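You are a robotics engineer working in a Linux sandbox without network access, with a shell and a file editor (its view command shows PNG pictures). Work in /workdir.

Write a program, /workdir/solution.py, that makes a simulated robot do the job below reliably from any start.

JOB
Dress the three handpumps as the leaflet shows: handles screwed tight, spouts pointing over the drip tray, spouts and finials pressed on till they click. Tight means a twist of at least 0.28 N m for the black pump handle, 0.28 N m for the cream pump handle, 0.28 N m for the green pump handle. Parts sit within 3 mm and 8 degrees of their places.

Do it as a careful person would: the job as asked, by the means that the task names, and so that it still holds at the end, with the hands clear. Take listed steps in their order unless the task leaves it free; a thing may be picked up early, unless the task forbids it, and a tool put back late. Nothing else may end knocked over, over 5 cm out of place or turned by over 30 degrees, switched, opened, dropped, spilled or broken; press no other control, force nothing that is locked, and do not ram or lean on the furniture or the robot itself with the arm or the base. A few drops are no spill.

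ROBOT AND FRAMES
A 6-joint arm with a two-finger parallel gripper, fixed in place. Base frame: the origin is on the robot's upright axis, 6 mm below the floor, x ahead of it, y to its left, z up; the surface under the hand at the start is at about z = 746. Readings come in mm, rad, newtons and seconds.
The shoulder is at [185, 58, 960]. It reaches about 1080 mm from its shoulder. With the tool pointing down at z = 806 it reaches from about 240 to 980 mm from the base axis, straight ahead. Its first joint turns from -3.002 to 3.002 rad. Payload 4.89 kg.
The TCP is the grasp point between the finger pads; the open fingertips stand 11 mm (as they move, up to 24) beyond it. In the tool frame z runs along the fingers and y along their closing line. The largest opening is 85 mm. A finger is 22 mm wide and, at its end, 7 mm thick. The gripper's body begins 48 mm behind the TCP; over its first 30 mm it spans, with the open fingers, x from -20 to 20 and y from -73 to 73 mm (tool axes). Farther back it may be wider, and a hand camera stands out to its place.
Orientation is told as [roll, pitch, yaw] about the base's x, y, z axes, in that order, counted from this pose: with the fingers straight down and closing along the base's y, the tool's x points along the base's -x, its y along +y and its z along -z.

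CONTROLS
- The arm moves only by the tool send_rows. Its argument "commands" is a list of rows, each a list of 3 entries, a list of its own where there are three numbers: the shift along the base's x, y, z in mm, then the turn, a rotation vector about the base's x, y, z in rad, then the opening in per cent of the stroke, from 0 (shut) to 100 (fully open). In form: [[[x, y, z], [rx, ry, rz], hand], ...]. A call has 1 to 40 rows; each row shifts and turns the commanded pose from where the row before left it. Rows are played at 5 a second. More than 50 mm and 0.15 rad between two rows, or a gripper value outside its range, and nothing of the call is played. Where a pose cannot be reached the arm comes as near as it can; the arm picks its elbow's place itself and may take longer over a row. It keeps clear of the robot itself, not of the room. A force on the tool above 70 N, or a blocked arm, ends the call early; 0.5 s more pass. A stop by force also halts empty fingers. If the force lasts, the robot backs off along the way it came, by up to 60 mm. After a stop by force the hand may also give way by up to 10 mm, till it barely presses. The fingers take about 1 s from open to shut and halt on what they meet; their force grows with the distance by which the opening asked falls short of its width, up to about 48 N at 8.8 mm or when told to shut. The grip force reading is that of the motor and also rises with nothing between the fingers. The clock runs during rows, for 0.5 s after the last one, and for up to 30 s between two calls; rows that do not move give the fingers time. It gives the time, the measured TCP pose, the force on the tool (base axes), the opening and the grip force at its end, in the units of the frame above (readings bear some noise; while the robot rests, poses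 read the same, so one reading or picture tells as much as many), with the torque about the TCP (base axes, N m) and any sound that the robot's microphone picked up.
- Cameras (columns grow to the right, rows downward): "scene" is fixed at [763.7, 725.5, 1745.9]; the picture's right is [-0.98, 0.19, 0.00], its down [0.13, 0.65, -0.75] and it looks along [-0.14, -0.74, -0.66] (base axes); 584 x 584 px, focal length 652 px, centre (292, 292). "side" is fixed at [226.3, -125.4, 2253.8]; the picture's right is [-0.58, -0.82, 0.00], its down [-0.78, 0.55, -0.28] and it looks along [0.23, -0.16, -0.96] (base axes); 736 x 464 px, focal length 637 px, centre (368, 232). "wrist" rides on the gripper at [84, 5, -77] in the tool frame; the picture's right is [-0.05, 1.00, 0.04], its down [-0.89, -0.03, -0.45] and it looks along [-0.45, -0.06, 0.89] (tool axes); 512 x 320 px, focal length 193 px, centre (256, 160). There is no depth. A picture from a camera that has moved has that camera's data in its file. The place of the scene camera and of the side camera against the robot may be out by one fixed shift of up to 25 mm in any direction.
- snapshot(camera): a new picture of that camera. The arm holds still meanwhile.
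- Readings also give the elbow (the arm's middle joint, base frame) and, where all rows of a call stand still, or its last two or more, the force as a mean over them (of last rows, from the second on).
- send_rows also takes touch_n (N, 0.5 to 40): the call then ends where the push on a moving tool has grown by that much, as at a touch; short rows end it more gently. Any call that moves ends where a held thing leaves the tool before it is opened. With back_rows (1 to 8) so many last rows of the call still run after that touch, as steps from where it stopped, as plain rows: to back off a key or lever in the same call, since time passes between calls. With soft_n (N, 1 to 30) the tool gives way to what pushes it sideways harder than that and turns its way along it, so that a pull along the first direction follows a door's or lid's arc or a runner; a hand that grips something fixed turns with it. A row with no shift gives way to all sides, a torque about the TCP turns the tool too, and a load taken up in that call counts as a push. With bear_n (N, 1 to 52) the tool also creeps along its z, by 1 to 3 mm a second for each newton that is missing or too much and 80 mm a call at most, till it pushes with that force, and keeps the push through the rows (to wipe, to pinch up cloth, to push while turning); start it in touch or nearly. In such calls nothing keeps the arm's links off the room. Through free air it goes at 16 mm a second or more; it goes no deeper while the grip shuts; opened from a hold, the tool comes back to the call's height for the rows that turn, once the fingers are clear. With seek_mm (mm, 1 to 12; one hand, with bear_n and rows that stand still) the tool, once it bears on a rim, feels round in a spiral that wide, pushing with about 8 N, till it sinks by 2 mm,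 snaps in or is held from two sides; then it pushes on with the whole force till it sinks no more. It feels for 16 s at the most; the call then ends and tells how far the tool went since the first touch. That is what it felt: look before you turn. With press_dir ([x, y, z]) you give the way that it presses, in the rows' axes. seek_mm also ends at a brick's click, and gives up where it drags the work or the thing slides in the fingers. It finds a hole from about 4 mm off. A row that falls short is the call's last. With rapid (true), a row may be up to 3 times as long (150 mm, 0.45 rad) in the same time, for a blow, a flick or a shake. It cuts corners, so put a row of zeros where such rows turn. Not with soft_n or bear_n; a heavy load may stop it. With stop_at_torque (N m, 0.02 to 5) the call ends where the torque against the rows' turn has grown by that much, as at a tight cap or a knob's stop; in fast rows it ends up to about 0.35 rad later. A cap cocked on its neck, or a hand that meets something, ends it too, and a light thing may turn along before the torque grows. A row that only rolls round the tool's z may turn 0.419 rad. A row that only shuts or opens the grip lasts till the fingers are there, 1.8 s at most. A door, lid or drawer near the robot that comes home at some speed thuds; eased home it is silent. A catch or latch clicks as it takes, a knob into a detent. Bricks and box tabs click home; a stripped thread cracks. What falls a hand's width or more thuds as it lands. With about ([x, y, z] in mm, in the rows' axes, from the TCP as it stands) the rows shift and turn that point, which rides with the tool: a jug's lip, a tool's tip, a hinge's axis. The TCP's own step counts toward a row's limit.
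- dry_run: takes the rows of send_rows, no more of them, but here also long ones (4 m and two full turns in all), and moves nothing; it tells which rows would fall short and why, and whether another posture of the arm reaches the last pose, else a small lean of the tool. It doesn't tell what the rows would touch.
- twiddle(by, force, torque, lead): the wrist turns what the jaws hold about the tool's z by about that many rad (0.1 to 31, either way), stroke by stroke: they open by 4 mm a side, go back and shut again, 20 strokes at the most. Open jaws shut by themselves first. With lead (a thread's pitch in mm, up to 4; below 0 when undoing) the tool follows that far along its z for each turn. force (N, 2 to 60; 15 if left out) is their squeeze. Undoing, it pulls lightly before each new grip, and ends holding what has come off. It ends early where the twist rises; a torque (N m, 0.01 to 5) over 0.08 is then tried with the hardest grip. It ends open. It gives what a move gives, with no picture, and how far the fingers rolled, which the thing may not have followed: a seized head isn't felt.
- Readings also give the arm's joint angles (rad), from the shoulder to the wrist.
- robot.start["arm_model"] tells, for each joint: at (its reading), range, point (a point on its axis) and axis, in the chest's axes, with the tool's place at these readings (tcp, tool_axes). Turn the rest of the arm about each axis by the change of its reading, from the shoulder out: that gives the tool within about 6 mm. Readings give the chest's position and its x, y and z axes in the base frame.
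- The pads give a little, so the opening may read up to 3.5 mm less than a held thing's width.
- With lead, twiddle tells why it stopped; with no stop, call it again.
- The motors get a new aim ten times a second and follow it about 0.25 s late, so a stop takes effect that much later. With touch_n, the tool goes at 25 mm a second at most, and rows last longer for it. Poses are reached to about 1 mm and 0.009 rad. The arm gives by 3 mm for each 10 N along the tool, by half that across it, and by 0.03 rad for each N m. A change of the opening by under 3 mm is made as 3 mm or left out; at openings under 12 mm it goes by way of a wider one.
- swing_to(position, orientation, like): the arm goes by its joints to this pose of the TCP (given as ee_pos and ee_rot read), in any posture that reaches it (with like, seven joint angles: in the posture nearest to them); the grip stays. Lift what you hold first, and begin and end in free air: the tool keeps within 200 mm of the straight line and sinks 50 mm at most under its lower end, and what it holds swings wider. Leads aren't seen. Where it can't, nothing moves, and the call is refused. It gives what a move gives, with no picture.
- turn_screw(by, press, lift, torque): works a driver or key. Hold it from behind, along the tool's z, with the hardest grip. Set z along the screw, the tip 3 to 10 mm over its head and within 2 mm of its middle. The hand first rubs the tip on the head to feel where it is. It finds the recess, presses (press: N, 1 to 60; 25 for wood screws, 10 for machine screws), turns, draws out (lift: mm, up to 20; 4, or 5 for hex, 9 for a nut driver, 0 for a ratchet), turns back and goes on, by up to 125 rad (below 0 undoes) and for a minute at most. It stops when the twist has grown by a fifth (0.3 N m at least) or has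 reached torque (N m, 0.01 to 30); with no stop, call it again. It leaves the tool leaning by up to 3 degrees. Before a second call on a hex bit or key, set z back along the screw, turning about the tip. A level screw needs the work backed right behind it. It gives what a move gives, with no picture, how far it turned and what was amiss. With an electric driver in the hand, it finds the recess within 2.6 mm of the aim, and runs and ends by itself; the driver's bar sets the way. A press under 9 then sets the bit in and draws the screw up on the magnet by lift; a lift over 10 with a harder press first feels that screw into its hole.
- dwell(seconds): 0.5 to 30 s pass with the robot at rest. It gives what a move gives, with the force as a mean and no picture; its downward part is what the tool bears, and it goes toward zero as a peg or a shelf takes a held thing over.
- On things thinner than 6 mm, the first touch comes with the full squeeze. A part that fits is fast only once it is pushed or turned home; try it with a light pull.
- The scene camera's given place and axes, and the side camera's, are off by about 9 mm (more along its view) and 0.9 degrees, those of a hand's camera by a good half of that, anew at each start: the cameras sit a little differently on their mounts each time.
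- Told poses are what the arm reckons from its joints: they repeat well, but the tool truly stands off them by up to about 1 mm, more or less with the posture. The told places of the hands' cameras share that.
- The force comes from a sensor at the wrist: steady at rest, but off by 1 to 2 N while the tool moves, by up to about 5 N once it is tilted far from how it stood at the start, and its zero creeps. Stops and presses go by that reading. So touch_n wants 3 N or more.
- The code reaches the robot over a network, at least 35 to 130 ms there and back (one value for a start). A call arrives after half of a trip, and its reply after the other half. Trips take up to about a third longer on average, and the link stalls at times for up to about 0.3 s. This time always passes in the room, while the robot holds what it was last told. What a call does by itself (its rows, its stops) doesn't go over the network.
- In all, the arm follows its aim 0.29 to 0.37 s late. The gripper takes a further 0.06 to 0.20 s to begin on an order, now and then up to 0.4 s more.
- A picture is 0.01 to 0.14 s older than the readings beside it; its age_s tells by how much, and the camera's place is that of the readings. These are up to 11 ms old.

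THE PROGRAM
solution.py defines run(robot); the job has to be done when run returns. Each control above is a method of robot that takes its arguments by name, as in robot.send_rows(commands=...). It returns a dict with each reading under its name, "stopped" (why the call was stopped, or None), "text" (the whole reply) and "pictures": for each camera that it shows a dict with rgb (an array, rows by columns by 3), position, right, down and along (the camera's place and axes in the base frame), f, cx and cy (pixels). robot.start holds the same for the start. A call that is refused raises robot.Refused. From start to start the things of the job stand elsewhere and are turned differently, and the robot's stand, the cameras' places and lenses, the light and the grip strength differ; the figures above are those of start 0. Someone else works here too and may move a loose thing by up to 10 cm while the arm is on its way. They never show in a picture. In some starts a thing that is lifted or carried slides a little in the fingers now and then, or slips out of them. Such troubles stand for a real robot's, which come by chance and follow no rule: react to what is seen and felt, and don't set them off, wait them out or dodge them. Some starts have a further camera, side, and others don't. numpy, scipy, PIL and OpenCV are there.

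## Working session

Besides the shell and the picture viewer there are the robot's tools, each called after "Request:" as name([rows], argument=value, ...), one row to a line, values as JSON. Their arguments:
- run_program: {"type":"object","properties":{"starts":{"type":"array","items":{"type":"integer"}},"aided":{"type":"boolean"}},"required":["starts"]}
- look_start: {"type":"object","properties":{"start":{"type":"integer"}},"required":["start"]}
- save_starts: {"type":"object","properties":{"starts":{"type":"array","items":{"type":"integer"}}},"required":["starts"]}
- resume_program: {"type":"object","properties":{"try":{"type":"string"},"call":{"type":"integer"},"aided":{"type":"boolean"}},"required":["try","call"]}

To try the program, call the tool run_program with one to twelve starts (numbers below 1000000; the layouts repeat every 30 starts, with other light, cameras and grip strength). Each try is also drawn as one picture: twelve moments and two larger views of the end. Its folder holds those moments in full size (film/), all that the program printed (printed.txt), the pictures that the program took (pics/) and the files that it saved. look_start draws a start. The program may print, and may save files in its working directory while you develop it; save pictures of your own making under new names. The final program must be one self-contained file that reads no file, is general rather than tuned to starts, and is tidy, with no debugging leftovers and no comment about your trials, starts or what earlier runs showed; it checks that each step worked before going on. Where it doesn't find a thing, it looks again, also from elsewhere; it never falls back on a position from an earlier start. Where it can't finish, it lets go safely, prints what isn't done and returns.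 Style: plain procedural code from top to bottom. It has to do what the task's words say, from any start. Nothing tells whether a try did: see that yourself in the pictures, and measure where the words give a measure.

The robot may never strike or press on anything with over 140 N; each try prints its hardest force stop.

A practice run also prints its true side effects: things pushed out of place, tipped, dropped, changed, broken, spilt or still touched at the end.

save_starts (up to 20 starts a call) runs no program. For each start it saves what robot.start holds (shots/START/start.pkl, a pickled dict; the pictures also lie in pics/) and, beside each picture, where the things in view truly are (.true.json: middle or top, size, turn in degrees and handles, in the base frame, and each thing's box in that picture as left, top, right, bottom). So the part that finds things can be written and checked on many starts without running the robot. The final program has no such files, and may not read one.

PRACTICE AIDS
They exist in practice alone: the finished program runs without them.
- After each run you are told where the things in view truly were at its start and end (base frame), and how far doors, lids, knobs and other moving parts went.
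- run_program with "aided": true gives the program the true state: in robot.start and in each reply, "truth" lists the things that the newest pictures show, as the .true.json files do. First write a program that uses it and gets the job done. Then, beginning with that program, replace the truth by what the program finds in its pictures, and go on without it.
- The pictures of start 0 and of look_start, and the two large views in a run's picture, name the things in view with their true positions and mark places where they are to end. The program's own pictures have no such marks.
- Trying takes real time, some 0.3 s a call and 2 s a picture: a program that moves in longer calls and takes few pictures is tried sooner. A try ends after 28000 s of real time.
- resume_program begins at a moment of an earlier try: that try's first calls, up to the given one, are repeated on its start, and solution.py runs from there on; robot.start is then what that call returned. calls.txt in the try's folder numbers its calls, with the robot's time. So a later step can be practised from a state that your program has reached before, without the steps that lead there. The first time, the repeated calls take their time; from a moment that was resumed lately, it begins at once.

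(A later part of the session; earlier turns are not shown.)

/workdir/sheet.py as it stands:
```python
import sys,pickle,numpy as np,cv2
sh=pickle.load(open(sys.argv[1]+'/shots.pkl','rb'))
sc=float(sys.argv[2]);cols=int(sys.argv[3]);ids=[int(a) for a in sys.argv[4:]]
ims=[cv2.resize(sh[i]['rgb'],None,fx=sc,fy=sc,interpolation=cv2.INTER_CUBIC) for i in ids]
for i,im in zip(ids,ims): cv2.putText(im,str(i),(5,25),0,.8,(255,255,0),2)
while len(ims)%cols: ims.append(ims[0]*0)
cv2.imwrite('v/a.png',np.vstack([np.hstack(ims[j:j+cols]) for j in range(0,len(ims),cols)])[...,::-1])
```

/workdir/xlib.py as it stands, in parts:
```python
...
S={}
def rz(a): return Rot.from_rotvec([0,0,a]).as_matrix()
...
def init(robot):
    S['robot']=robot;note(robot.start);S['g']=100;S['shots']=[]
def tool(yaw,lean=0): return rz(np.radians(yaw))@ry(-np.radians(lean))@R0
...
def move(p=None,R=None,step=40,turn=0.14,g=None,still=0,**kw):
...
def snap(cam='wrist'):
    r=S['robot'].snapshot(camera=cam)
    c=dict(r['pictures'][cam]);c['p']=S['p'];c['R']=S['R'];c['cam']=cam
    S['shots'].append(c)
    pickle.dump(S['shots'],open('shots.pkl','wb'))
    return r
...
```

View /workdir/v/a.png

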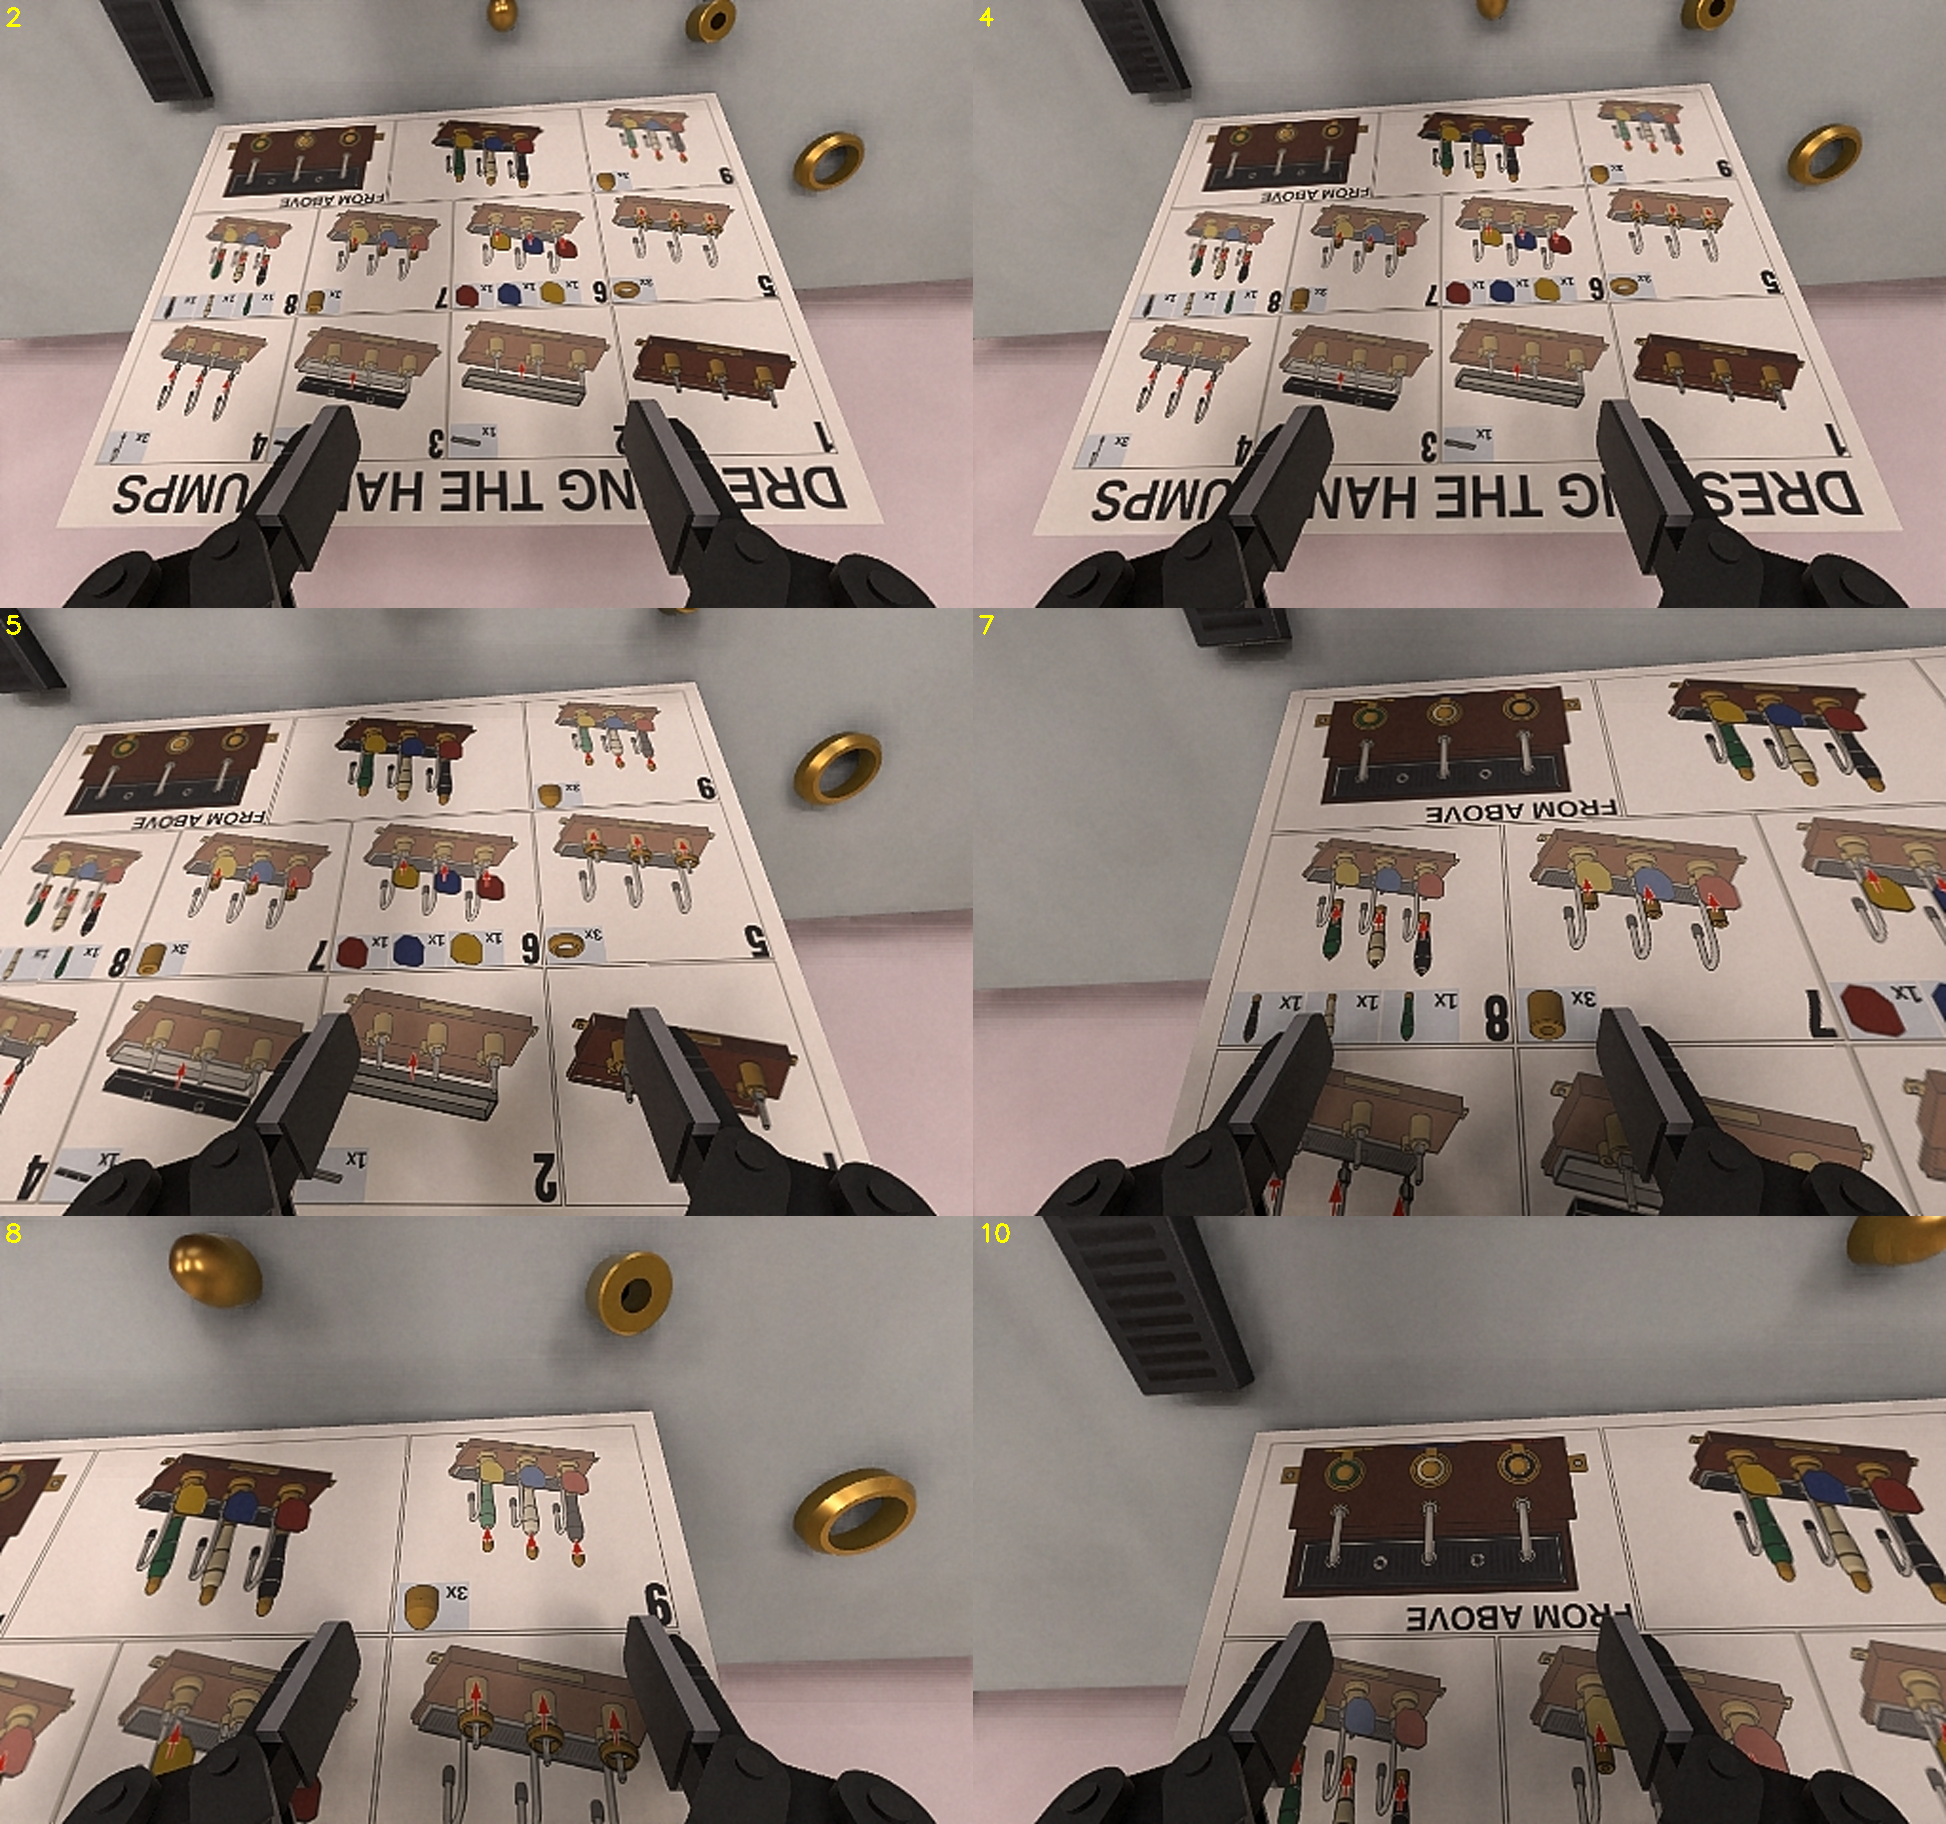

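```bash
cd /workdir; python sheet.py runs/003_start0 1.8 2 12 13 15 16 17 18; cp v/a.png v/b.png;  python sheet.py runs/003_start0 1.8 2 19 20 21 22 23 24
```

```text
(no output)
```

View /workdir/v/b.png

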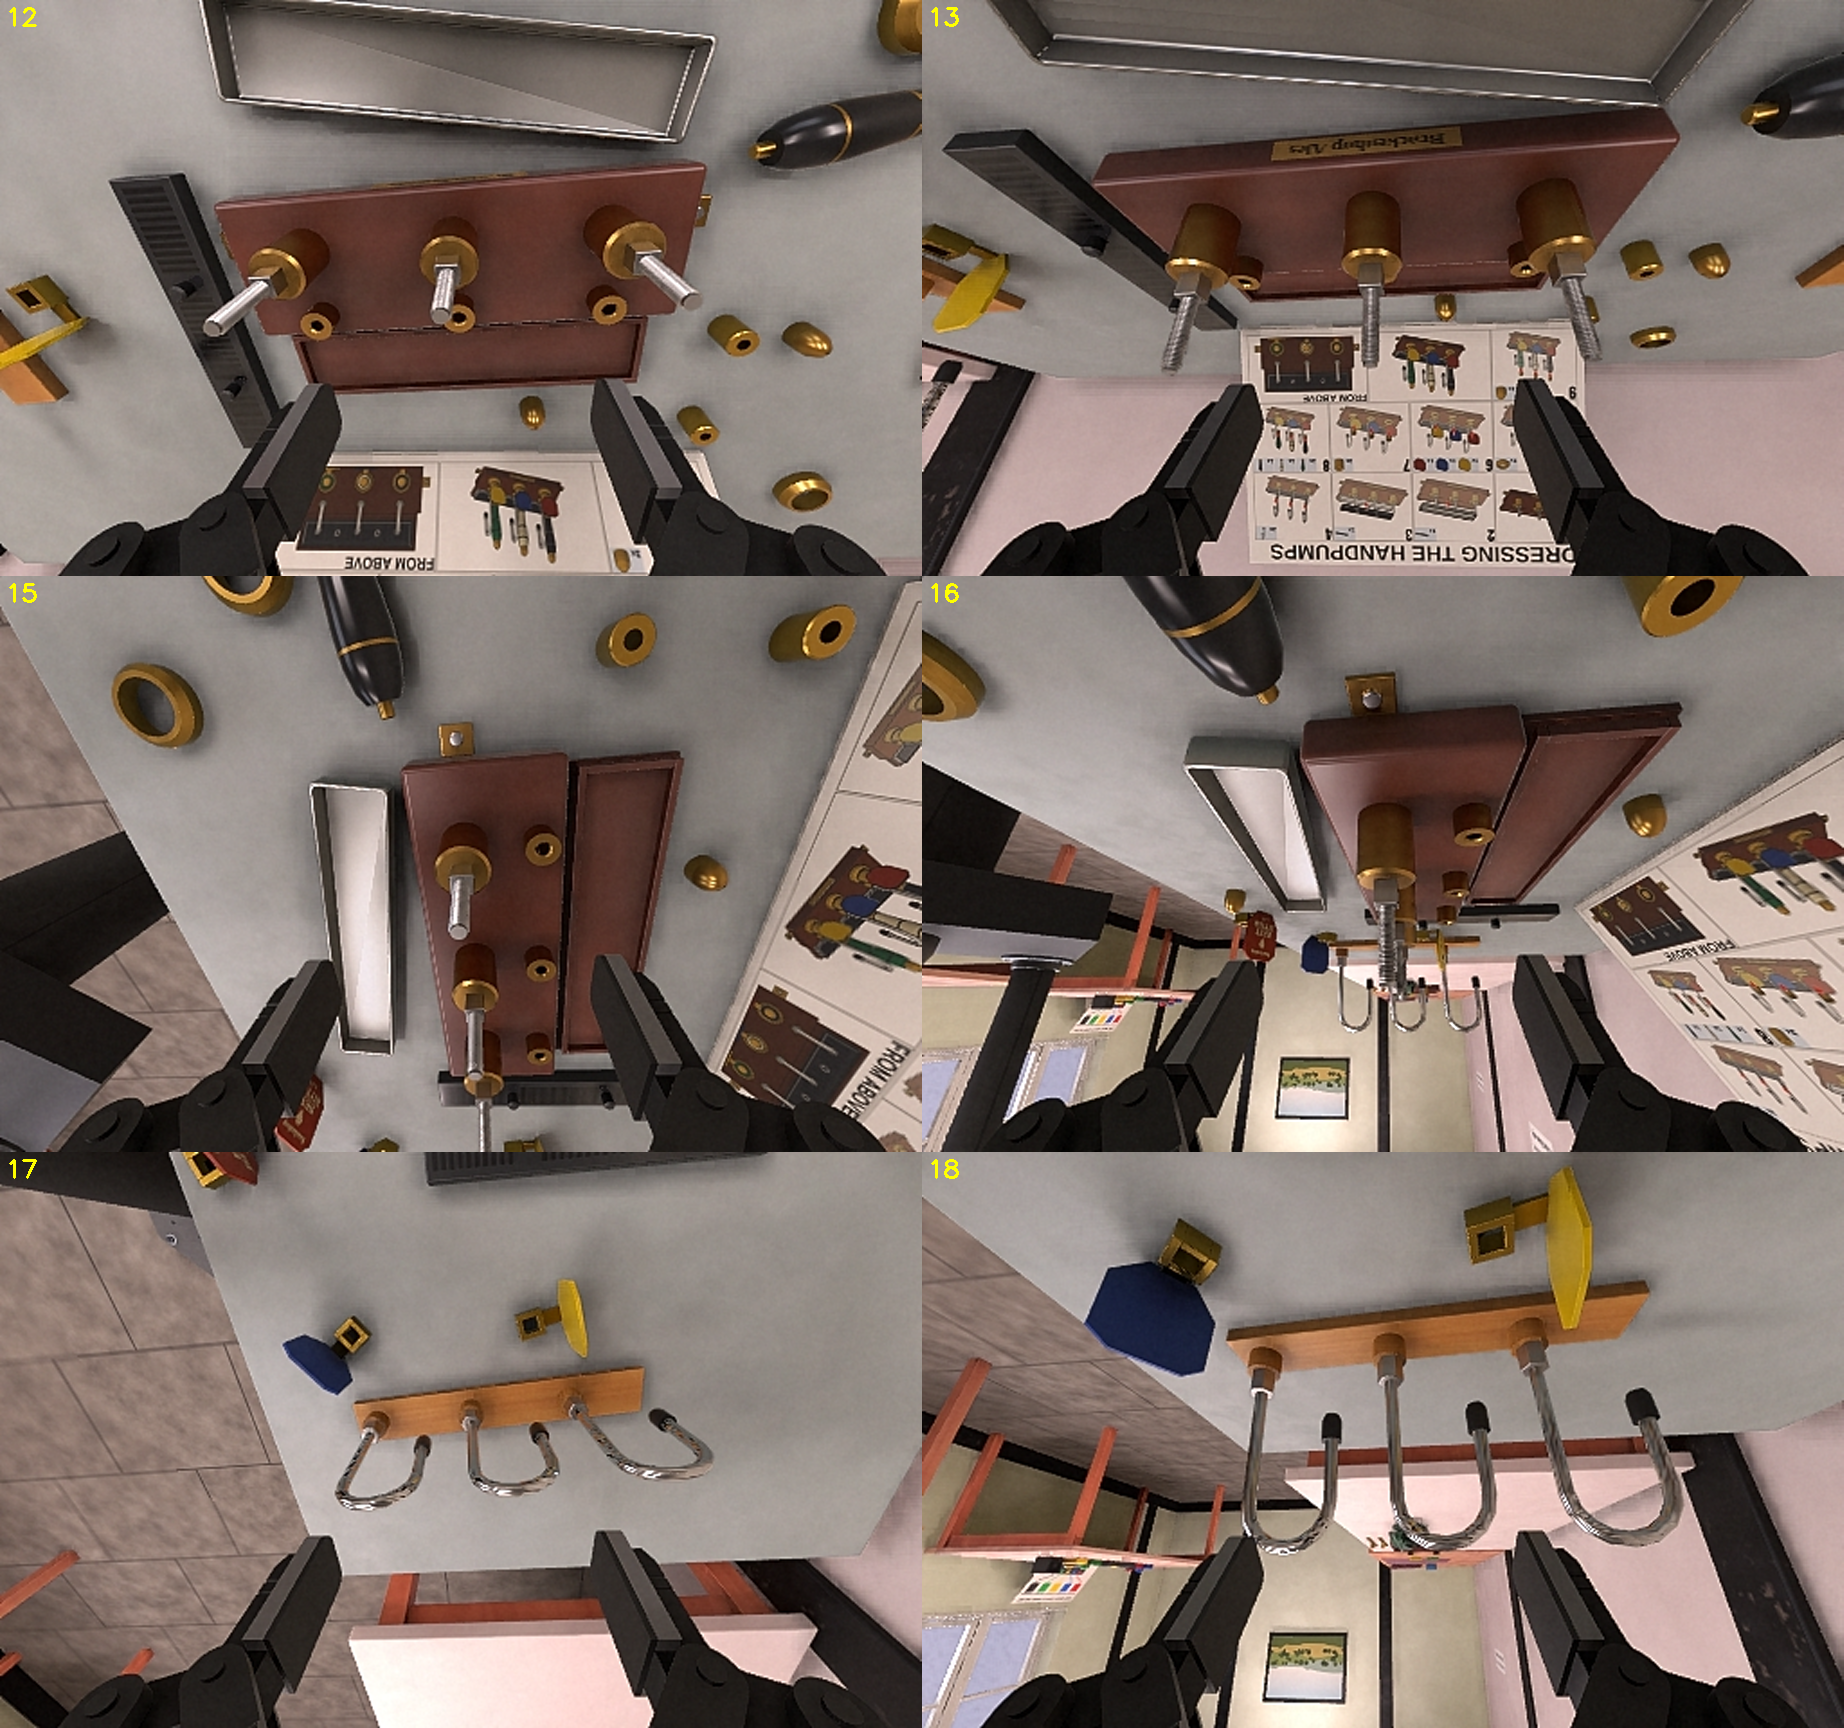

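View /workdir/v/a.png

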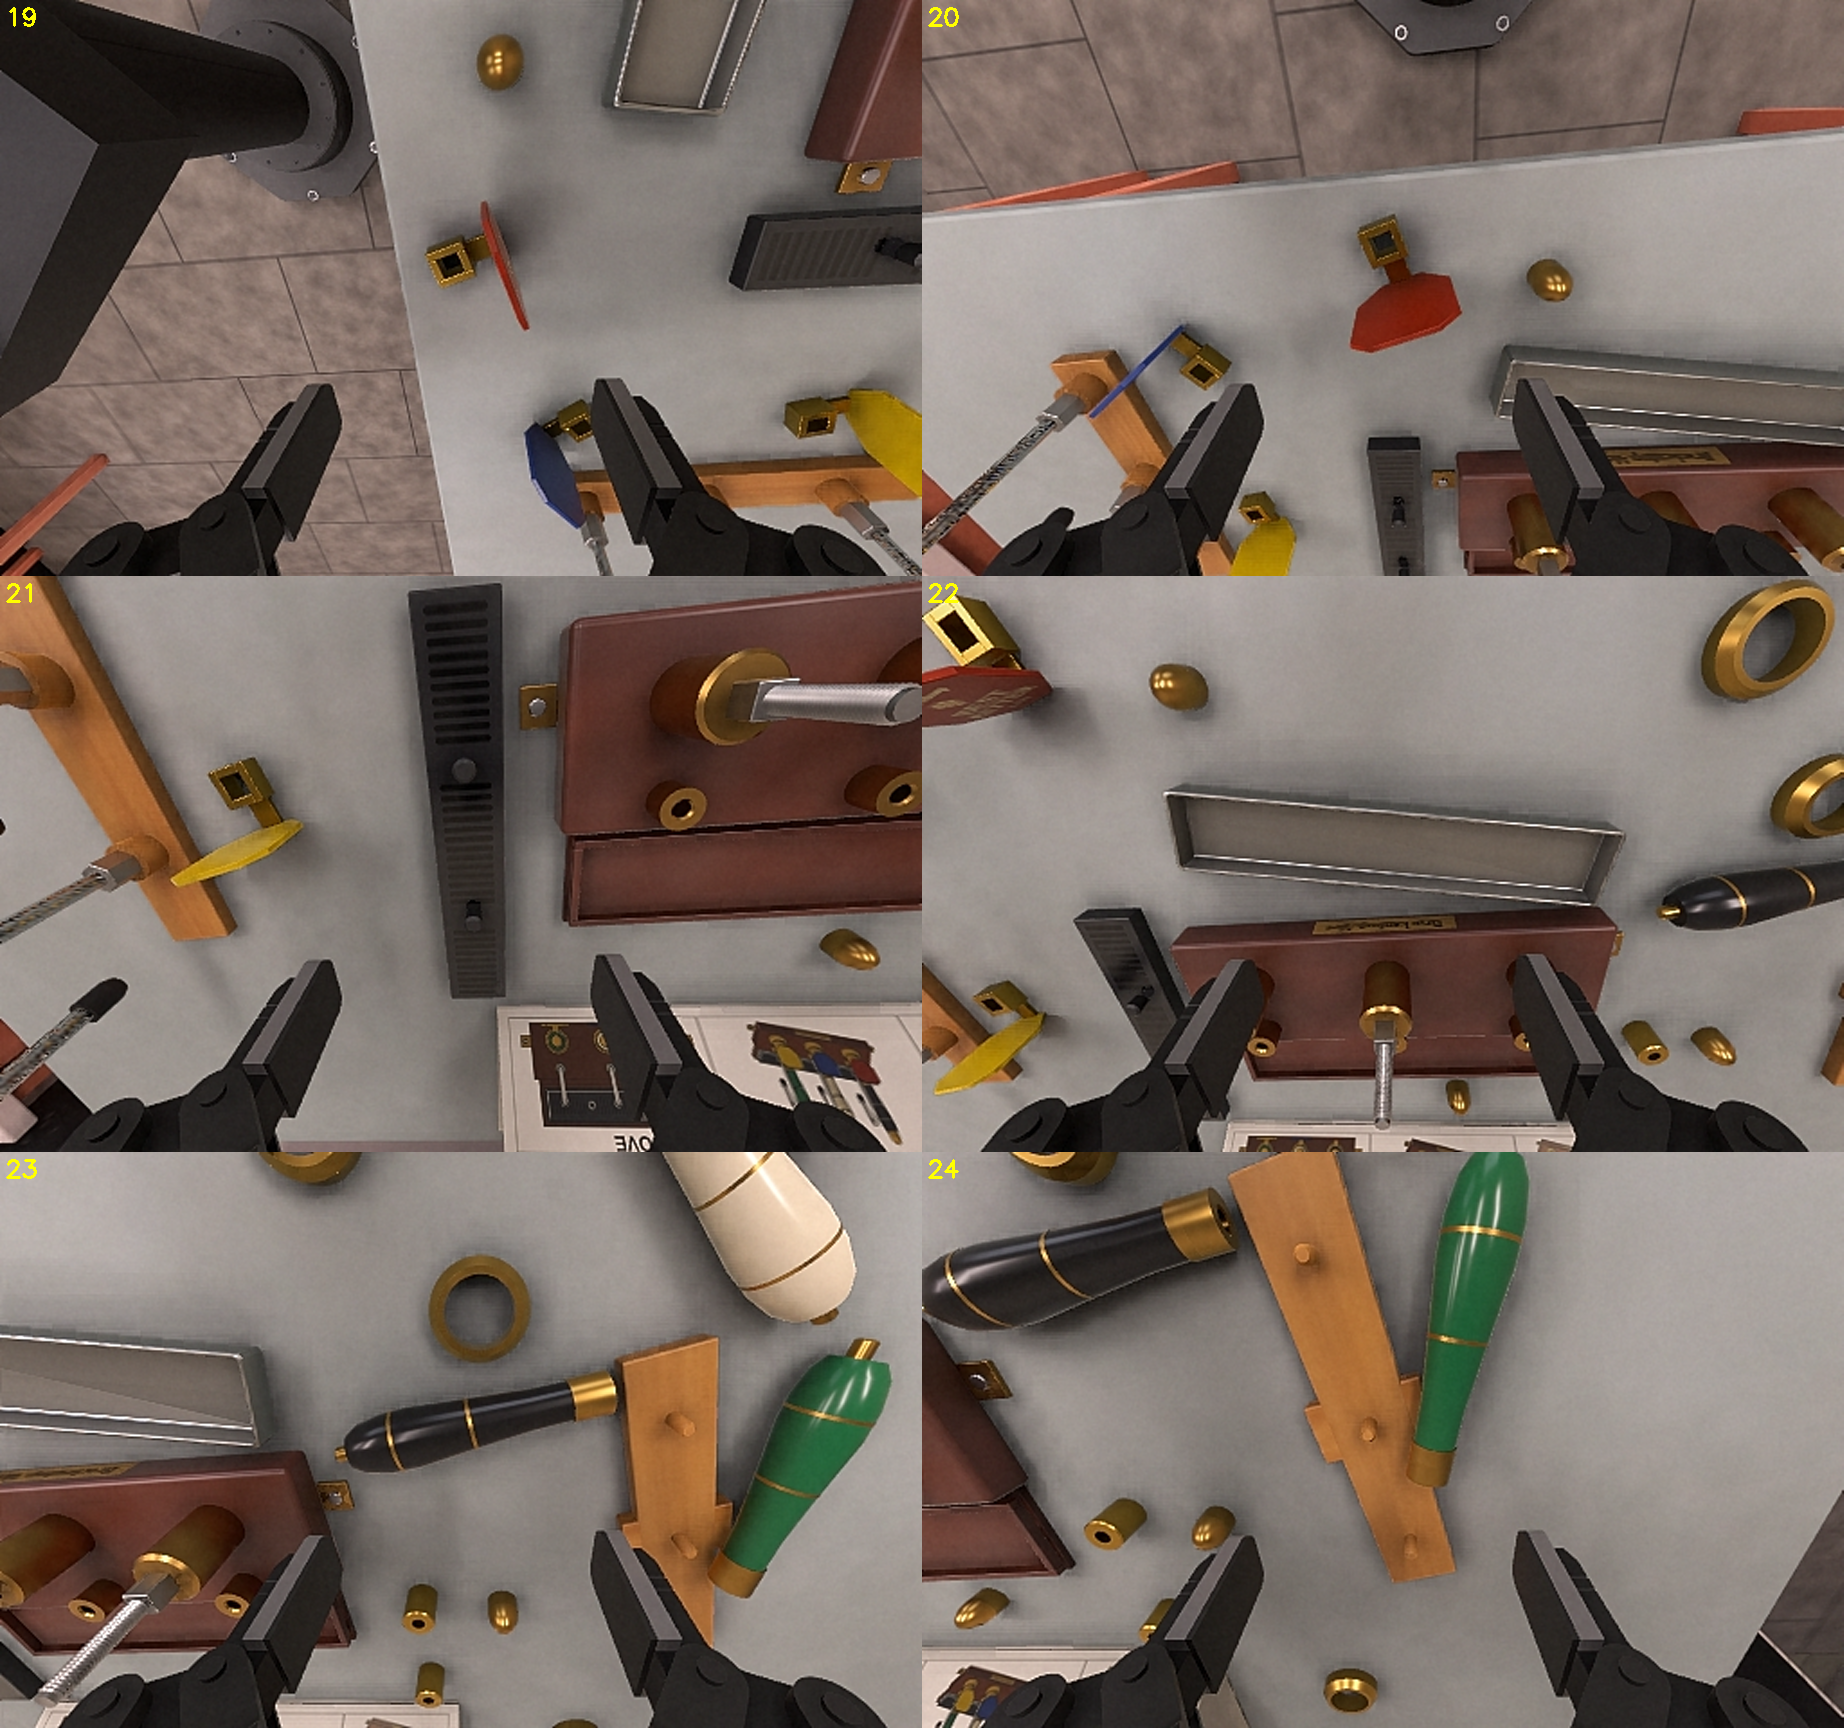

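```bash
cd /workdir
cat > ba.py <<'E'
import pickle,numpy as np,cv2,sys
from scipy.spatial.transform import Rotation as Rot
from scipy.optimize import least_squares
sh=[s for s in pickle.load(open(sys.argv[1]+'/shots.pkl','rb')) if s['cam']=='wrist']
for s in sh:
    s['A']=np.stack([s['right'],s['down'],s['along']],1)
print(np.array([s['R'].T@(s['position']-s['p']) for s in sh]).std(0),np.array([s['R'].T@(s['position']-s['p']) for s in sh]).mean(0))
print(np.array([Rot.from_matrix((sh[0]['R'].T@sh[0]['A']).T@s['R'].T@s['A']).as_rotvec() for s in sh]).std(0))
sift=cv2.SIFT_create(contrastThreshold=0.02,enable_precise_upscale=True)
G=np.array([cv2.cvtColor(s['rgb'],cv2.COLOR_RGB2GRAY) for s in sh])
mask=(np.percentile(G,80,axis=0)<90).astype(np.uint8);mask=cv2.dilate(cv2.morphologyEx(mask,cv2.MORPH_CLOSE,np.ones((15,15))),np.ones((13,13)))
F=[sift.detectAndCompute(g,1-mask) for g in G]
I=[];J=[];U=[];V=[]
bf=cv2.BFMatcher()
for i in range(len(sh)):
  for j in range(i):
    if np.linalg.norm(sh[i]['position']-sh[j]['position'])<30: continue
    for a,b in bf.knnMatch(F[i][1],F[j][1],k=2):
        if a.distance<.75*b.distance: I.append(i);J.append(j);U.append(F[i][0][a.queryIdx].pt);V.append(F[j][0][a.trainIdx].pt)
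I,J,U,V=map(np.array,(I,J,U,V))
A=np.array([s['A'] for s in sh]);P=np.array([s['position'] for s in sh]);f=sh[0]['f']
def res(x,sel):
    dR=Rot.from_rotvec(x[3:6]/1000).as_matrix()
    def ray(I,U):
        n=(U+.5-[256,160]-x[8:10])/(f+x[6]);n=n*(1+x[7]/100*(n**2).sum(1,keepdims=True))
        d=np.c_[n,np.ones(len(n))];d/=np.linalg.norm(d,axis=1,keepdims=True)
        return P[I]+A[I]@x[:3],np.einsum('nij,nj->ni',A[I]@dR,d)
    o1,d1=ray(I[sel],U[sel]);o2,d2=ray(J[sel],V[sel])
    b=o2-o1;b/=np.linalg.norm(b,axis=1,keepdims=True)
    return f*(np.cross(d1,d2)*b).sum(1)/np.sqrt((np.cross(b,d1)**2).sum(1)+(np.cross(b,d2)**2).sum(1))
for n in (6,7,8,10):
    x=np.zeros(10);sel=np.abs(res(x,slice(None)))<6
    for sc in (1,.3,.15):
        r=least_squares(lambda y:res(np.r_[y,np.zeros(10-n)],sel),x[:n],loss='cauchy',f_scale=sc);x[:n]=r.x
    print(n,sel.sum(),x.round(2),np.median(np.abs(r.fun)).round(3),(np.sqrt(np.diag(np.linalg.inv(r.jac.T@r.jac)))*.2).round(2))
E
python ba.py runs/003_start0; MUJOCO_GL=osmesa python -c "
import mujoco;print(mujoco.__version__)"  2>&1 | tail -1
```

```text
[0.16752143 0.16416879 0.14147028] [ 84.52250859   5.29699052 -76.79092918]
[0.0007123  0.00070102 0.00078413]
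6 3933 [ 2.99 -2.02  0.78  0.92  1.26  3.78  0.    0.    0.    0.  ] 0.186 [0.13 0.24 0.27 0.17 0.18 0.16]
7 3933 [ 2.93 -1.78 -0.16  0.97  1.14  3.81  0.5   0.    0.    0.  ] 0.183 [0.13 0.27 0.31 0.17 0.18 0.16 0.08]
8 3933 [ 2.93 -1.79 -0.15  0.97  1.15  3.81  0.49 -0.01  0.    0.  ] 0.183 [0.13 0.27 0.3  0.17 0.18 0.16 0.09 0.05]
10 3933 [ 2.97 -2.03  0.07  1.07  0.11  3.87  0.46 -0.01 -0.25 -0.04] 0.181 [0.13 0.27 0.29 0.57 0.5  0.16 0.09 0.05 0.11 0.14]
AttributeError: 'NoneType' object has no attribute 'glGetError'
```

```bash
cd /workdir; cat > m0.py <<'E'
import pickle,numpy as np
from scipy.spatial.transform import Rotation as Rot
def load(run,x=(2.97,-1.9,0.2,.95,1.2,3.8,.3)):
    sh=pickle.load(open(run+'/shots.pkl','rb'))
    for s in sh:
        A=np.stack([s['right'],s['down'],s['along']],1)
        if s['cam']=='wrist':
            s['eye']=s['position']+A@np.array(x[:3]);s['axes']=A@Rot.from_rotvec(np.array(x[3:6])/1000).as_matrix();s['f']+=x[6]
        else: s['eye']=s['position'];s['axes']=A
        s['mid']=np.array([s['cx']-.5,s['cy']-.5])
    return sh
if __name__=='__main__':
    sh=load('runs/003_start0')
    off={12:(0,0),13:(1,0),15:(0,1),16:(1,1),17:(0,2),18:(1,2),19:(0,0),20:(1,0),21:(0,1),22:(1,1),23:(0,2),24:(1,2)}
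    def ray(i,u,v):
        c=sh[i];u=(u-922*off[i][0]+.5)/1.8;v=(v-576*off[i][1]+.5)/1.8
        d=c['axes']@[(u-256)/c['f'],(v-160)/c['f'],1];return c['eye'],d/np.linalg.norm(d)
    def tri(*obs):
        A=np.zeros((3,3));b=np.zeros(3)
        for o in obs:
            e,d=ray(*o);M=np.eye(3)-np.outer(d,d);A+=M;b+=M@e
        return np.linalg.solve(A,b)
    def pl(o,z):
        e,d=ray(*o);return e+d*(746+z*s-e[2])/d[2]
    s=286/300
    a=tri((12,692,300),(15,458,931));b=tri((12,213,327),(21,903,707));m=tri((12,441,316),(22,1382,1123))
    print(a,m,b,np.linalg.norm(a-b)/2/s)
    o=(a+b)/2;o[2]=746;ex=(b-a);ex[2]=0;ex/=np.linalg.norm(ex);R=np.stack([ex,np.cross([0,0,1],ex),[0,0,1]],1);print(o,np.degrees(np.arctan2(ex[1],ex[0])))
    L=lambda p:((p-o)@R/s).round(1)
    print('stud',L(a),L(b))
    print('sock',L(tri((12,609,310),(15,543,848))),L(tri((12,317,325),(21,682,808))))
    print('top front left',L(tri((12,704,168),(15,406,770))), 'back left',L(tri((15,565,760),(16,1524,742))))
    print('rim back left',L(tri((15,683,757),(16,1680,724))),'rim front left',L(tri((15,578,765),(16,1535,737))),'back right',L(pl((21,571,925),12)),L(pl((21,575,838),12)),L(pl((21,581,919),12)))
    print('tab',[L(pl((15,*q),3)) for q in [(441,724),(473,723),(473,755)]])
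    print('pillar top',L(tri((12,636,251),(15,462,869))),[L(pl((15,*q),78)) for q in [(435,869),(490,869)]])
    print('square top',L(tri((12,648,260),(16,1386,903))))
    a=tri((17,374,1431),(18,1263,1393));b=tri((17,577,1410),(18,1533,1367));print(a,b)
    o=(a+b)/2;o[2]=746;ex=(b-a);ex[2]=0;ex/=np.linalg.norm(ex);R=np.stack([ex,np.cross([0,0,1],ex),[0,0,1]],1);print(o,np.degrees(np.arctan2(ex[1],ex[0])))
    print('nut top',L(a),L(b),'corner',L(tri((17,644,1369),(18,1649,1291))),L(tri((17,353,1406),(18,1227,1340))),L(tri((17,640,1405),(18,1620,1339))))
    print('nozzle',L(tri((17,662,1418),(18,1642,1405))),L(tri((17,540,1433),(18,1477,1416))),L(tri((17,421,1444),(18,1331,1426))))
    print('arch',L(tri((17,672,1473),(18,1635,1537))),L(tri((17,512,1490),(18,1442,1541))),L(tri((17,370,1504),(18,1280,1547))))
    a=tri((23,687,1430),(24,1303,1252));b=tri((23,689,1553),(24,1368,1435));print(a,b)
    o=b.copy();o[2]=746;ex=(b-a);ex[2]=0;ex/=np.linalg.norm(ex);R=np.stack([ex,np.cross([0,0,1],ex),[0,0,1]],1);print(o,np.degrees(np.arctan2(ex[1],ex[0])))
    print('pegs',L(a),L(b),L(tri((23,620,1359),(24,1228,1177))),[L(pl(q,12)) for q in [(23,719,1335),(24,1455,1575),(24,1394,1582),(24,1304,1407),(24,1325,1462),(24,1400,1380)]])
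    print('knobs',tri((21,464,769),(12,180,288)),tri((21,473,917),(12,230,392)))
    print('green',tri((23,870,1343),(24,1500,1100)),tri((23,732,1585),(24,1428,1478)),'finial',tri((12,533,414),(15,706,873)))
E
python m0.py
cat xlib.py - > solution.py <<'E'
def run(robot):
    init(robot)
    def v(t,d,yaw,lean=0):
        R=tool(yaw,lean)
        cam=np.array(t,float)-d*(R@np.array([-0.25,0,0.968]))
        move(cam-R@np.array([84,0,-77.]),R,still=2);snap()
    def up(yaw=None): move([S['p'][0],S['p'][1],1020],None if yaw is None else tool(yaw))
    move([240,-600,1060],tool(-132))
    v([238,-676,900],150,-132);v([270,-700,900],150,-90);v([200,-660,900],150,-42);v([200,-660,900],160,0)
    up();move([460,-590,1020],tool(-42))
    v([420,-560,765],150,-42);up(-132);v([458,-592,760],220,-132)
    up();move([590,-400,1020]);v([610,-380,770],215,-132);v([560,-440,770],215,-170)
    up(-42);v([560,-440,770],215,20);v([630,-350,770],215,48)
    up();move([760,-270,1020],tool(0));v([780,-255,760],135,0);v([780,-255,760],150,48,15);v([780,-255,760],150,-90,15)
    up();move([580,-90,1020],tool(0));v([530,-86,753],130,0);v([540,-86,753],150,0,25);v([660,-110,755],150,0);v([670,-136,755],150,-90)
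    v([670,20,760],150,-90);v([670,20,760],150,0);v([670,20,760],170,50,20)
    up(0)
    for yaw,lean,g in [(0,60,100),(60,60,100),(-30,60,0)]:
        move([620,150,1350],tool(yaw,lean),g=g,still=6);snap('scene');snap('side')
    c=robot.start['pictures']['scene']
    for k,g in ((0,100),(0,50),(0,0),(1,0),(-1,100)):
        z=-c['right'];x=-c['along'];R=np.stack([x,np.cross(z,x),z],1);R=Rot.from_matrix(R).as_matrix()@rz(k*np.pi/2)
        move(c['position']+c['along']*520+z*110,R,g=g,still=6);snap('scene');snap()
E
```

```text
[ 604.8513396  -292.98154827  873.28429477] [ 537.69880948 -373.10716966  872.85358097] [ 469.9609244  -452.92510759  872.52868513] 109.73694687978819
[ 537.406132   -372.95332793  746.        ] -130.14303114363665
stud [-109.7    0.   133.5] [109.7   0.  132.7]
sock [-109.9   55.5   47.4] [109.3  54.6  46.9]
top front left [-166.5  -35.2   27.7] back left [-163.1   74.5   23.5]
rim back left [-155.9  156.9   12.4] rim front left [-157.    84.3   15.3] back right [154.4 156.8  12. ] [155.8  83.6  12. ] [147.2 151.6  12. ]
tab [array([-191.1,   -9.3,    3. ]), array([-189.8,   13.4,    3. ]), array([-168. ,   11.8,    3. ])]
pillar top [-111.     0.4   72.7] [array([-114.6,  -15.3,   78. ]), array([-112.2,   18.4,   78. ])]
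square top [-1.11e+02  1.00e-01  8.86e+01]
[ 149.71745523 -625.43216826  799.43046946] [ 308.02902748 -752.18056227  794.02285577]
[ 228.87324136 -688.80636527  746.        ] -38.68167910839377
nut top [-106.4    0.    56. ] [106.4   0.   50.4] corner [187.2  22.8   8.7] [-139.9   13.3    9.2] [181.7 -13.5  21.3]
nozzle [172.    0.7  88.3] [62.3 -4.6 86.5] [-50.5  -5.   87.3]
arch [140.9   0.9 175.6] [ 28.8  -4.2 175.5] [-79.3  -5.8 177.1]
[748.00502903 -50.62967201 775.15714574] [827.10237397 -93.61052483 773.99633687]
[827.10237397 -93.61052483 746.        ] -28.519296535330668
pegs [-94.4  -0.   30.6] [ 0.   0.  29.4] [-135.7  -24.9   10.3] [array([-135. ,   25.7,   12. ]), array([139.5,  23.7,  12. ]), array([135. , -23.6,  12. ]), array([-20.8, -34.9,  12. ]), array([ 18.4, -36.5,  12. ]), array([-20.7,  24.8,  12. ])]
knobs [ 418.06613648 -555.82937556  767.91234583] [ 497.0310119  -624.46475543  768.33985099]
green [769.00493748  34.62574214 772.00424303] [868.5342328  -87.90501259 776.17083237] finial [ 715.90213341 -446.47061994  758.49776931]
```

Request:
run_program(starts=[0], aided=true)

```text
start 0: the program ran to its end; ended at 105 s after 76 calls; force stops 0; side effects: none; picture: runs/004_start0/film.png
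truly, at the start (base frame, mm): drip tray middle [467.0, -302.0, 756.0], turned 40.0 degrees; drip grid middle [458.0, -592.0, 760.0], turned -41.0 degrees; pillar collar middle [632.0, -89.0, 753.0], turned -122.0 degrees; red pump clip middle [231.0, -382.0, 781.0], turned 67.0 degrees; handle ferrule middle [662.0, 51.0, 759.0], turned 115.0 degrees; pillar collar middle [522.0, -86.0, 753.0], turned -132.0 degrees; blue pump clip middle [184.0, -548.0, 781.0], turned -93.0 degrees; handle ferrule middle [830.0, -344.0, 759.0], turned -92.0 degrees; pillar collar middle [1009.0, -313.0, 753.0], turned -149.0 degrees; yellow pump clip middle [338.0, -672.0, 781.0], turned 63.0 degrees; handle ferrule middle [756.0, -273.0, 759.0], turned -44.0 degrees; black pump handle middle [670.0, -136.0, 761.0], turned 157.0 degrees; brass finial middle [315.0, -320.0, 760.0], turned -7.0 degrees; swan neck spout middle [165.0, -645.0, 840.0], turned -127.0 degrees; cream pump handle middle [670.0, 21.0, 761.0], turned -79.0 degrees; brass finial middle [805.0, -232.0, 760.0], turned 100.0 degrees
truly, at the end (base frame, mm): drip tray middle [467.0, -302.0, 756.0], turned 40.0 degrees; drip grid middle [458.0, -592.0, 760.0], turned -41.0 degrees; pillar collar middle [632.0, -89.0, 753.0], turned -122.0 degrees; red pump clip middle [231.0, -382.0, 781.0], turned 67.0 degrees; handle ferrule middle [662.0, 51.0, 759.0], turned 115.0 degrees; pillar collar middle [522.0, -86.0, 753.0], turned -132.0 degrees; blue pump clip middle [184.0, -548.0, 781.0], turned -93.0 degrees; handle ferrule middle [830.0, -344.0, 759.0], turned -92.0 degrees; pillar collar middle [1009.0, -313.0, 753.0], turned -149.0 degrees; yellow pump clip middle [338.0, -672.0, 781.0], turned 63.0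 degrees; handle ferrule middle [756.0, -273.0, 759.0], turned -44.0 degrees; black pump handle middle [670.0, -136.0, 761.0], turned 157.0 degrees; brass finial middle [315.0, -320.0, 760.0], turned -7.0 degrees; swan neck spout middle [165.0, -645.0, 840.0], turned -127.0 degrees; cream pump handle middle [670.0, 21.0, 761.0], turned -79.0 degrees; brass finial middle [805.0, -232.0, 760.0], turned 100.0 degrees
.5  901.1] err [-0.  -0.1  0.3] [-0.004  0.001  0.004] [-0.6, -0.1, -0.1] 85.1 None 38.8 []
move [ 650.2 -327.6 1020. ] err [-0.4  0.5 -0.5] [-0.001 -0.001  0.   ] [0.1, 0.1, -0.1] 85.1 None 40.1 []
move [ 760. -270. 1020.] err [ 0.4  0.2 -0.4] [ 0.004 -0.002  0.   ] [-0.7, 0.1, 0.2] 85.1 None 42.1 []
move [ 830.2 -255.   813.7] err [-0.6 -0.2  0.8] [-0.004 -0.003 -0.007] [-0.7, 0.3, 0.2] 85.1 None 44.4 []
move [ 798.2 -234.7  837.9] err [ 0.3 -0.1 -0.2] [-0.004  0.004  0.002] [1.1, 0.9, -0.1] 85.1 None 46.9 []
move [ 780.  -282.3  837.9] err [ 0.3  1.5 -0.7] [-0.    -0.005  0.003] [-0.7, 0.4, 0.1] 85.1 None 51.6 []
move [ 780.3 -280.8 1020. ] err [ 0.1 -0.7  0.6] [ 0.001  0.005 -0.   ] [-1.2, -0.1, -0.1] 85.1 None 53.3 []
move [ 580.  -90. 1020.] err [ 0.3  0.6 -1.2] [-0.004 -0.004  0.003] [-0.6, -0.3, 0.3] 85.1 None 56.3 []
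move [581.5 -86.  801.8] err [-0.8 -0.1  0.1] [0.007 0.    0.002] [-0.5, 0.4, 0.5] 85.1 None 58.6 []
move [553.3 -86.  834.5] err [0.6 0.  0.1] [-0.004  0.003 -0.005] [0.5, 0.9, -0.9] 85.1 None 60.5 []
move [ 706.5 -110.   823.2] err [0.5 0.4 0. ] [-0.    -0.001 -0.005] [-0.4, 0.4, 0.1] 85.1 None 62.4 []
move [ 670.  -182.5  823.2] err [-0.1 -1.2  0. ] [ 0.    -0.005  0.002] [0.5, 0.8, 0.0] 85.1 None 65.9 []
move [670.  -26.5 828.2] err [-0.5  1.1 -0.4] [-0.002  0.004  0.002] [-0.1, -0.1, 0.1] 85.1 None 67.8 []
move [716.5  20.  828.2] err [-0.6  0.  -0.2] [ 0.     0.002 -0.002] [-0.5, 0.0, 0.3] 85.1 None 71.3 []
move [675.8  26.9 856.5] err [ 0.3 -0.3  0.7] [ 0.001  0.001 -0.001] [0.7, 1.3, 0.2] 85.1 None 73.8 []
move [ 676.1   26.6 1020. ] err [0.  0.4 0.5] [ 0.002 -0.002 -0.003] [-0.3, 0.2, -0.3] 85.1 None 75.9 []
move [ 620.  150. 1350.] err [ 0.8  0.  -0.6] [-0.002  0.002  0.002] [2.5, 3.2, -1.7] 85.1 None 79.5 []
move [ 620.  150. 1350.] err [0.4 0.2 0.1] [ 0.005 -0.002  0.001] [2.8, 3.7, -0.7] 85.1 None 83.1 []
move [ 620.  150. 1350.] err [-0.1  0.1 -0.1] [-0.002  0.001  0.003] [0.9, 2.1, -1.2] 0.0 None 87.4 []
move [ 797.6  321.7 1402. ] err [0.3 0.  0.2] [0.002 0.005 0.005] [2.7, 4.5, -1.4] 84.8 None 92.8 []
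move [ 797.6  321.7 1402. ] err [0.5 0.1 0.7] [ 0.002 -0.003 -0.001] [2.5, 4.6, -1.8] 43.2 None 95.0 []
move [ 797.6  321.7 1402. ] err [ 0.5  0.1 -0.3] [ 0.002 -0.003 -0.001] [2.2, 4.1, -1.6] 0.0 None 97.1 []
move [ 797.6  321.7 1402. ] err [ 0.4  0.3 -0.4] [-0.786  0.141  0.001] [2.3, 4.1, -1.6] 0.0 None 99.3 []
move [ 797.6  321.7 1402. ] err [ 0.2  0.  -0.1] [ 0.004 -0.007  0.004] [2.3, 4.4, -1.8] 85.1 None 104.7 []
```

```bash
cd /workdir; cat > t.py <<'E'
from m0 import *
import cv2
sh=load('runs/004_start0')
print([(i,s['cam']) for i,s in enumerate(sh) if s['cam']!='wrist'])
ims=[]
for i,ax in ((26,1),(28,1),(30,1),(34,0)):
    c=sh[i]
    Z,Y=np.meshgrid(np.arange(-320,40,.4),np.arange(-130,130,.4))
    L=np.zeros(Z.shape+(3,));L[...,2]=Z;L[...,ax]=Y
    q=(L@c['R'].T+c['p']-c['eye'])@c['axes'];uv=(q[...,:2]/q[...,2:]*c['f']+c['mid']).astype(np.float32)
    im=cv2.remap(c['rgb'],uv[...,0],uv[...,1],cv2.INTER_CUBIC);im=((im/255.)**.6*255).astype(np.uint8)
    ov=im.copy()
    for z in range(-320,40,20): cv2.line(ov,(int((z+320)/.4),0),(int((z+320)/.4),999),(255,0,0),1);cv2.putText(im,str(z),(int((z+320)/.4),12),0,.4,(0,0,255))
    for y in range(-120,130,20): cv2.line(ov,(0,int((y+130)/.4)),(999,int((y+130)/.4)),(255,0,0),1);cv2.putText(im,str(y),(0,int((y+130)/.4)),0,.4,(0,0,255))
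    ims.append(cv2.addWeighted(im,.75,ov,.25,0))
cv2.imwrite('v/a.png',np.vstack([np.hstack(ims[:2]),np.hstack(ims[2:])])[...,::-1])
E
python t.py; python ba.py runs/004_start0
```

```text
[(20, 'scene'), (21, 'side'), (22, 'scene'), (23, 'side'), (24, 'scene'), (25, 'side'), (26, 'scene'), (28, 'scene'), (30, 'scene'), (32, 'scene'), (34, 'scene')]
[0.15714443 0.18346118 0.16913678] [ 84.51034525   5.30660382 -76.81587168]
[0.00098363 0.00115839 0.00058013]
6 516 [ 2.4  -2.69  4.55  4.37  0.56  5.45  0.    0.    0.    0.  ] 0.404 [0.11 0.41 0.6  0.66 0.3  0.61]
7 516 [ 2.37 -2.58  5.41  5.92  0.77  5.41 -0.84  0.    0.    0.  ] 0.414 [0.1  0.37 0.63 0.7  0.27 0.51 0.26]
8 516 [ 2.38 -2.61  5.29  5.36  0.87  5.18 -0.53  0.17  0.    0.  ] 0.417 [0.11 0.37 0.65 0.73 0.28 0.54 0.3  0.12]
10 516 [ 2.35 -2.31  4.81  5.57  2.04  5.04 -0.63  0.1   0.28 -0.02] 0.397 [0.11 0.41 0.65 1.49 0.76 0.59 0.31 0.13 0.16 0.4 ]
```

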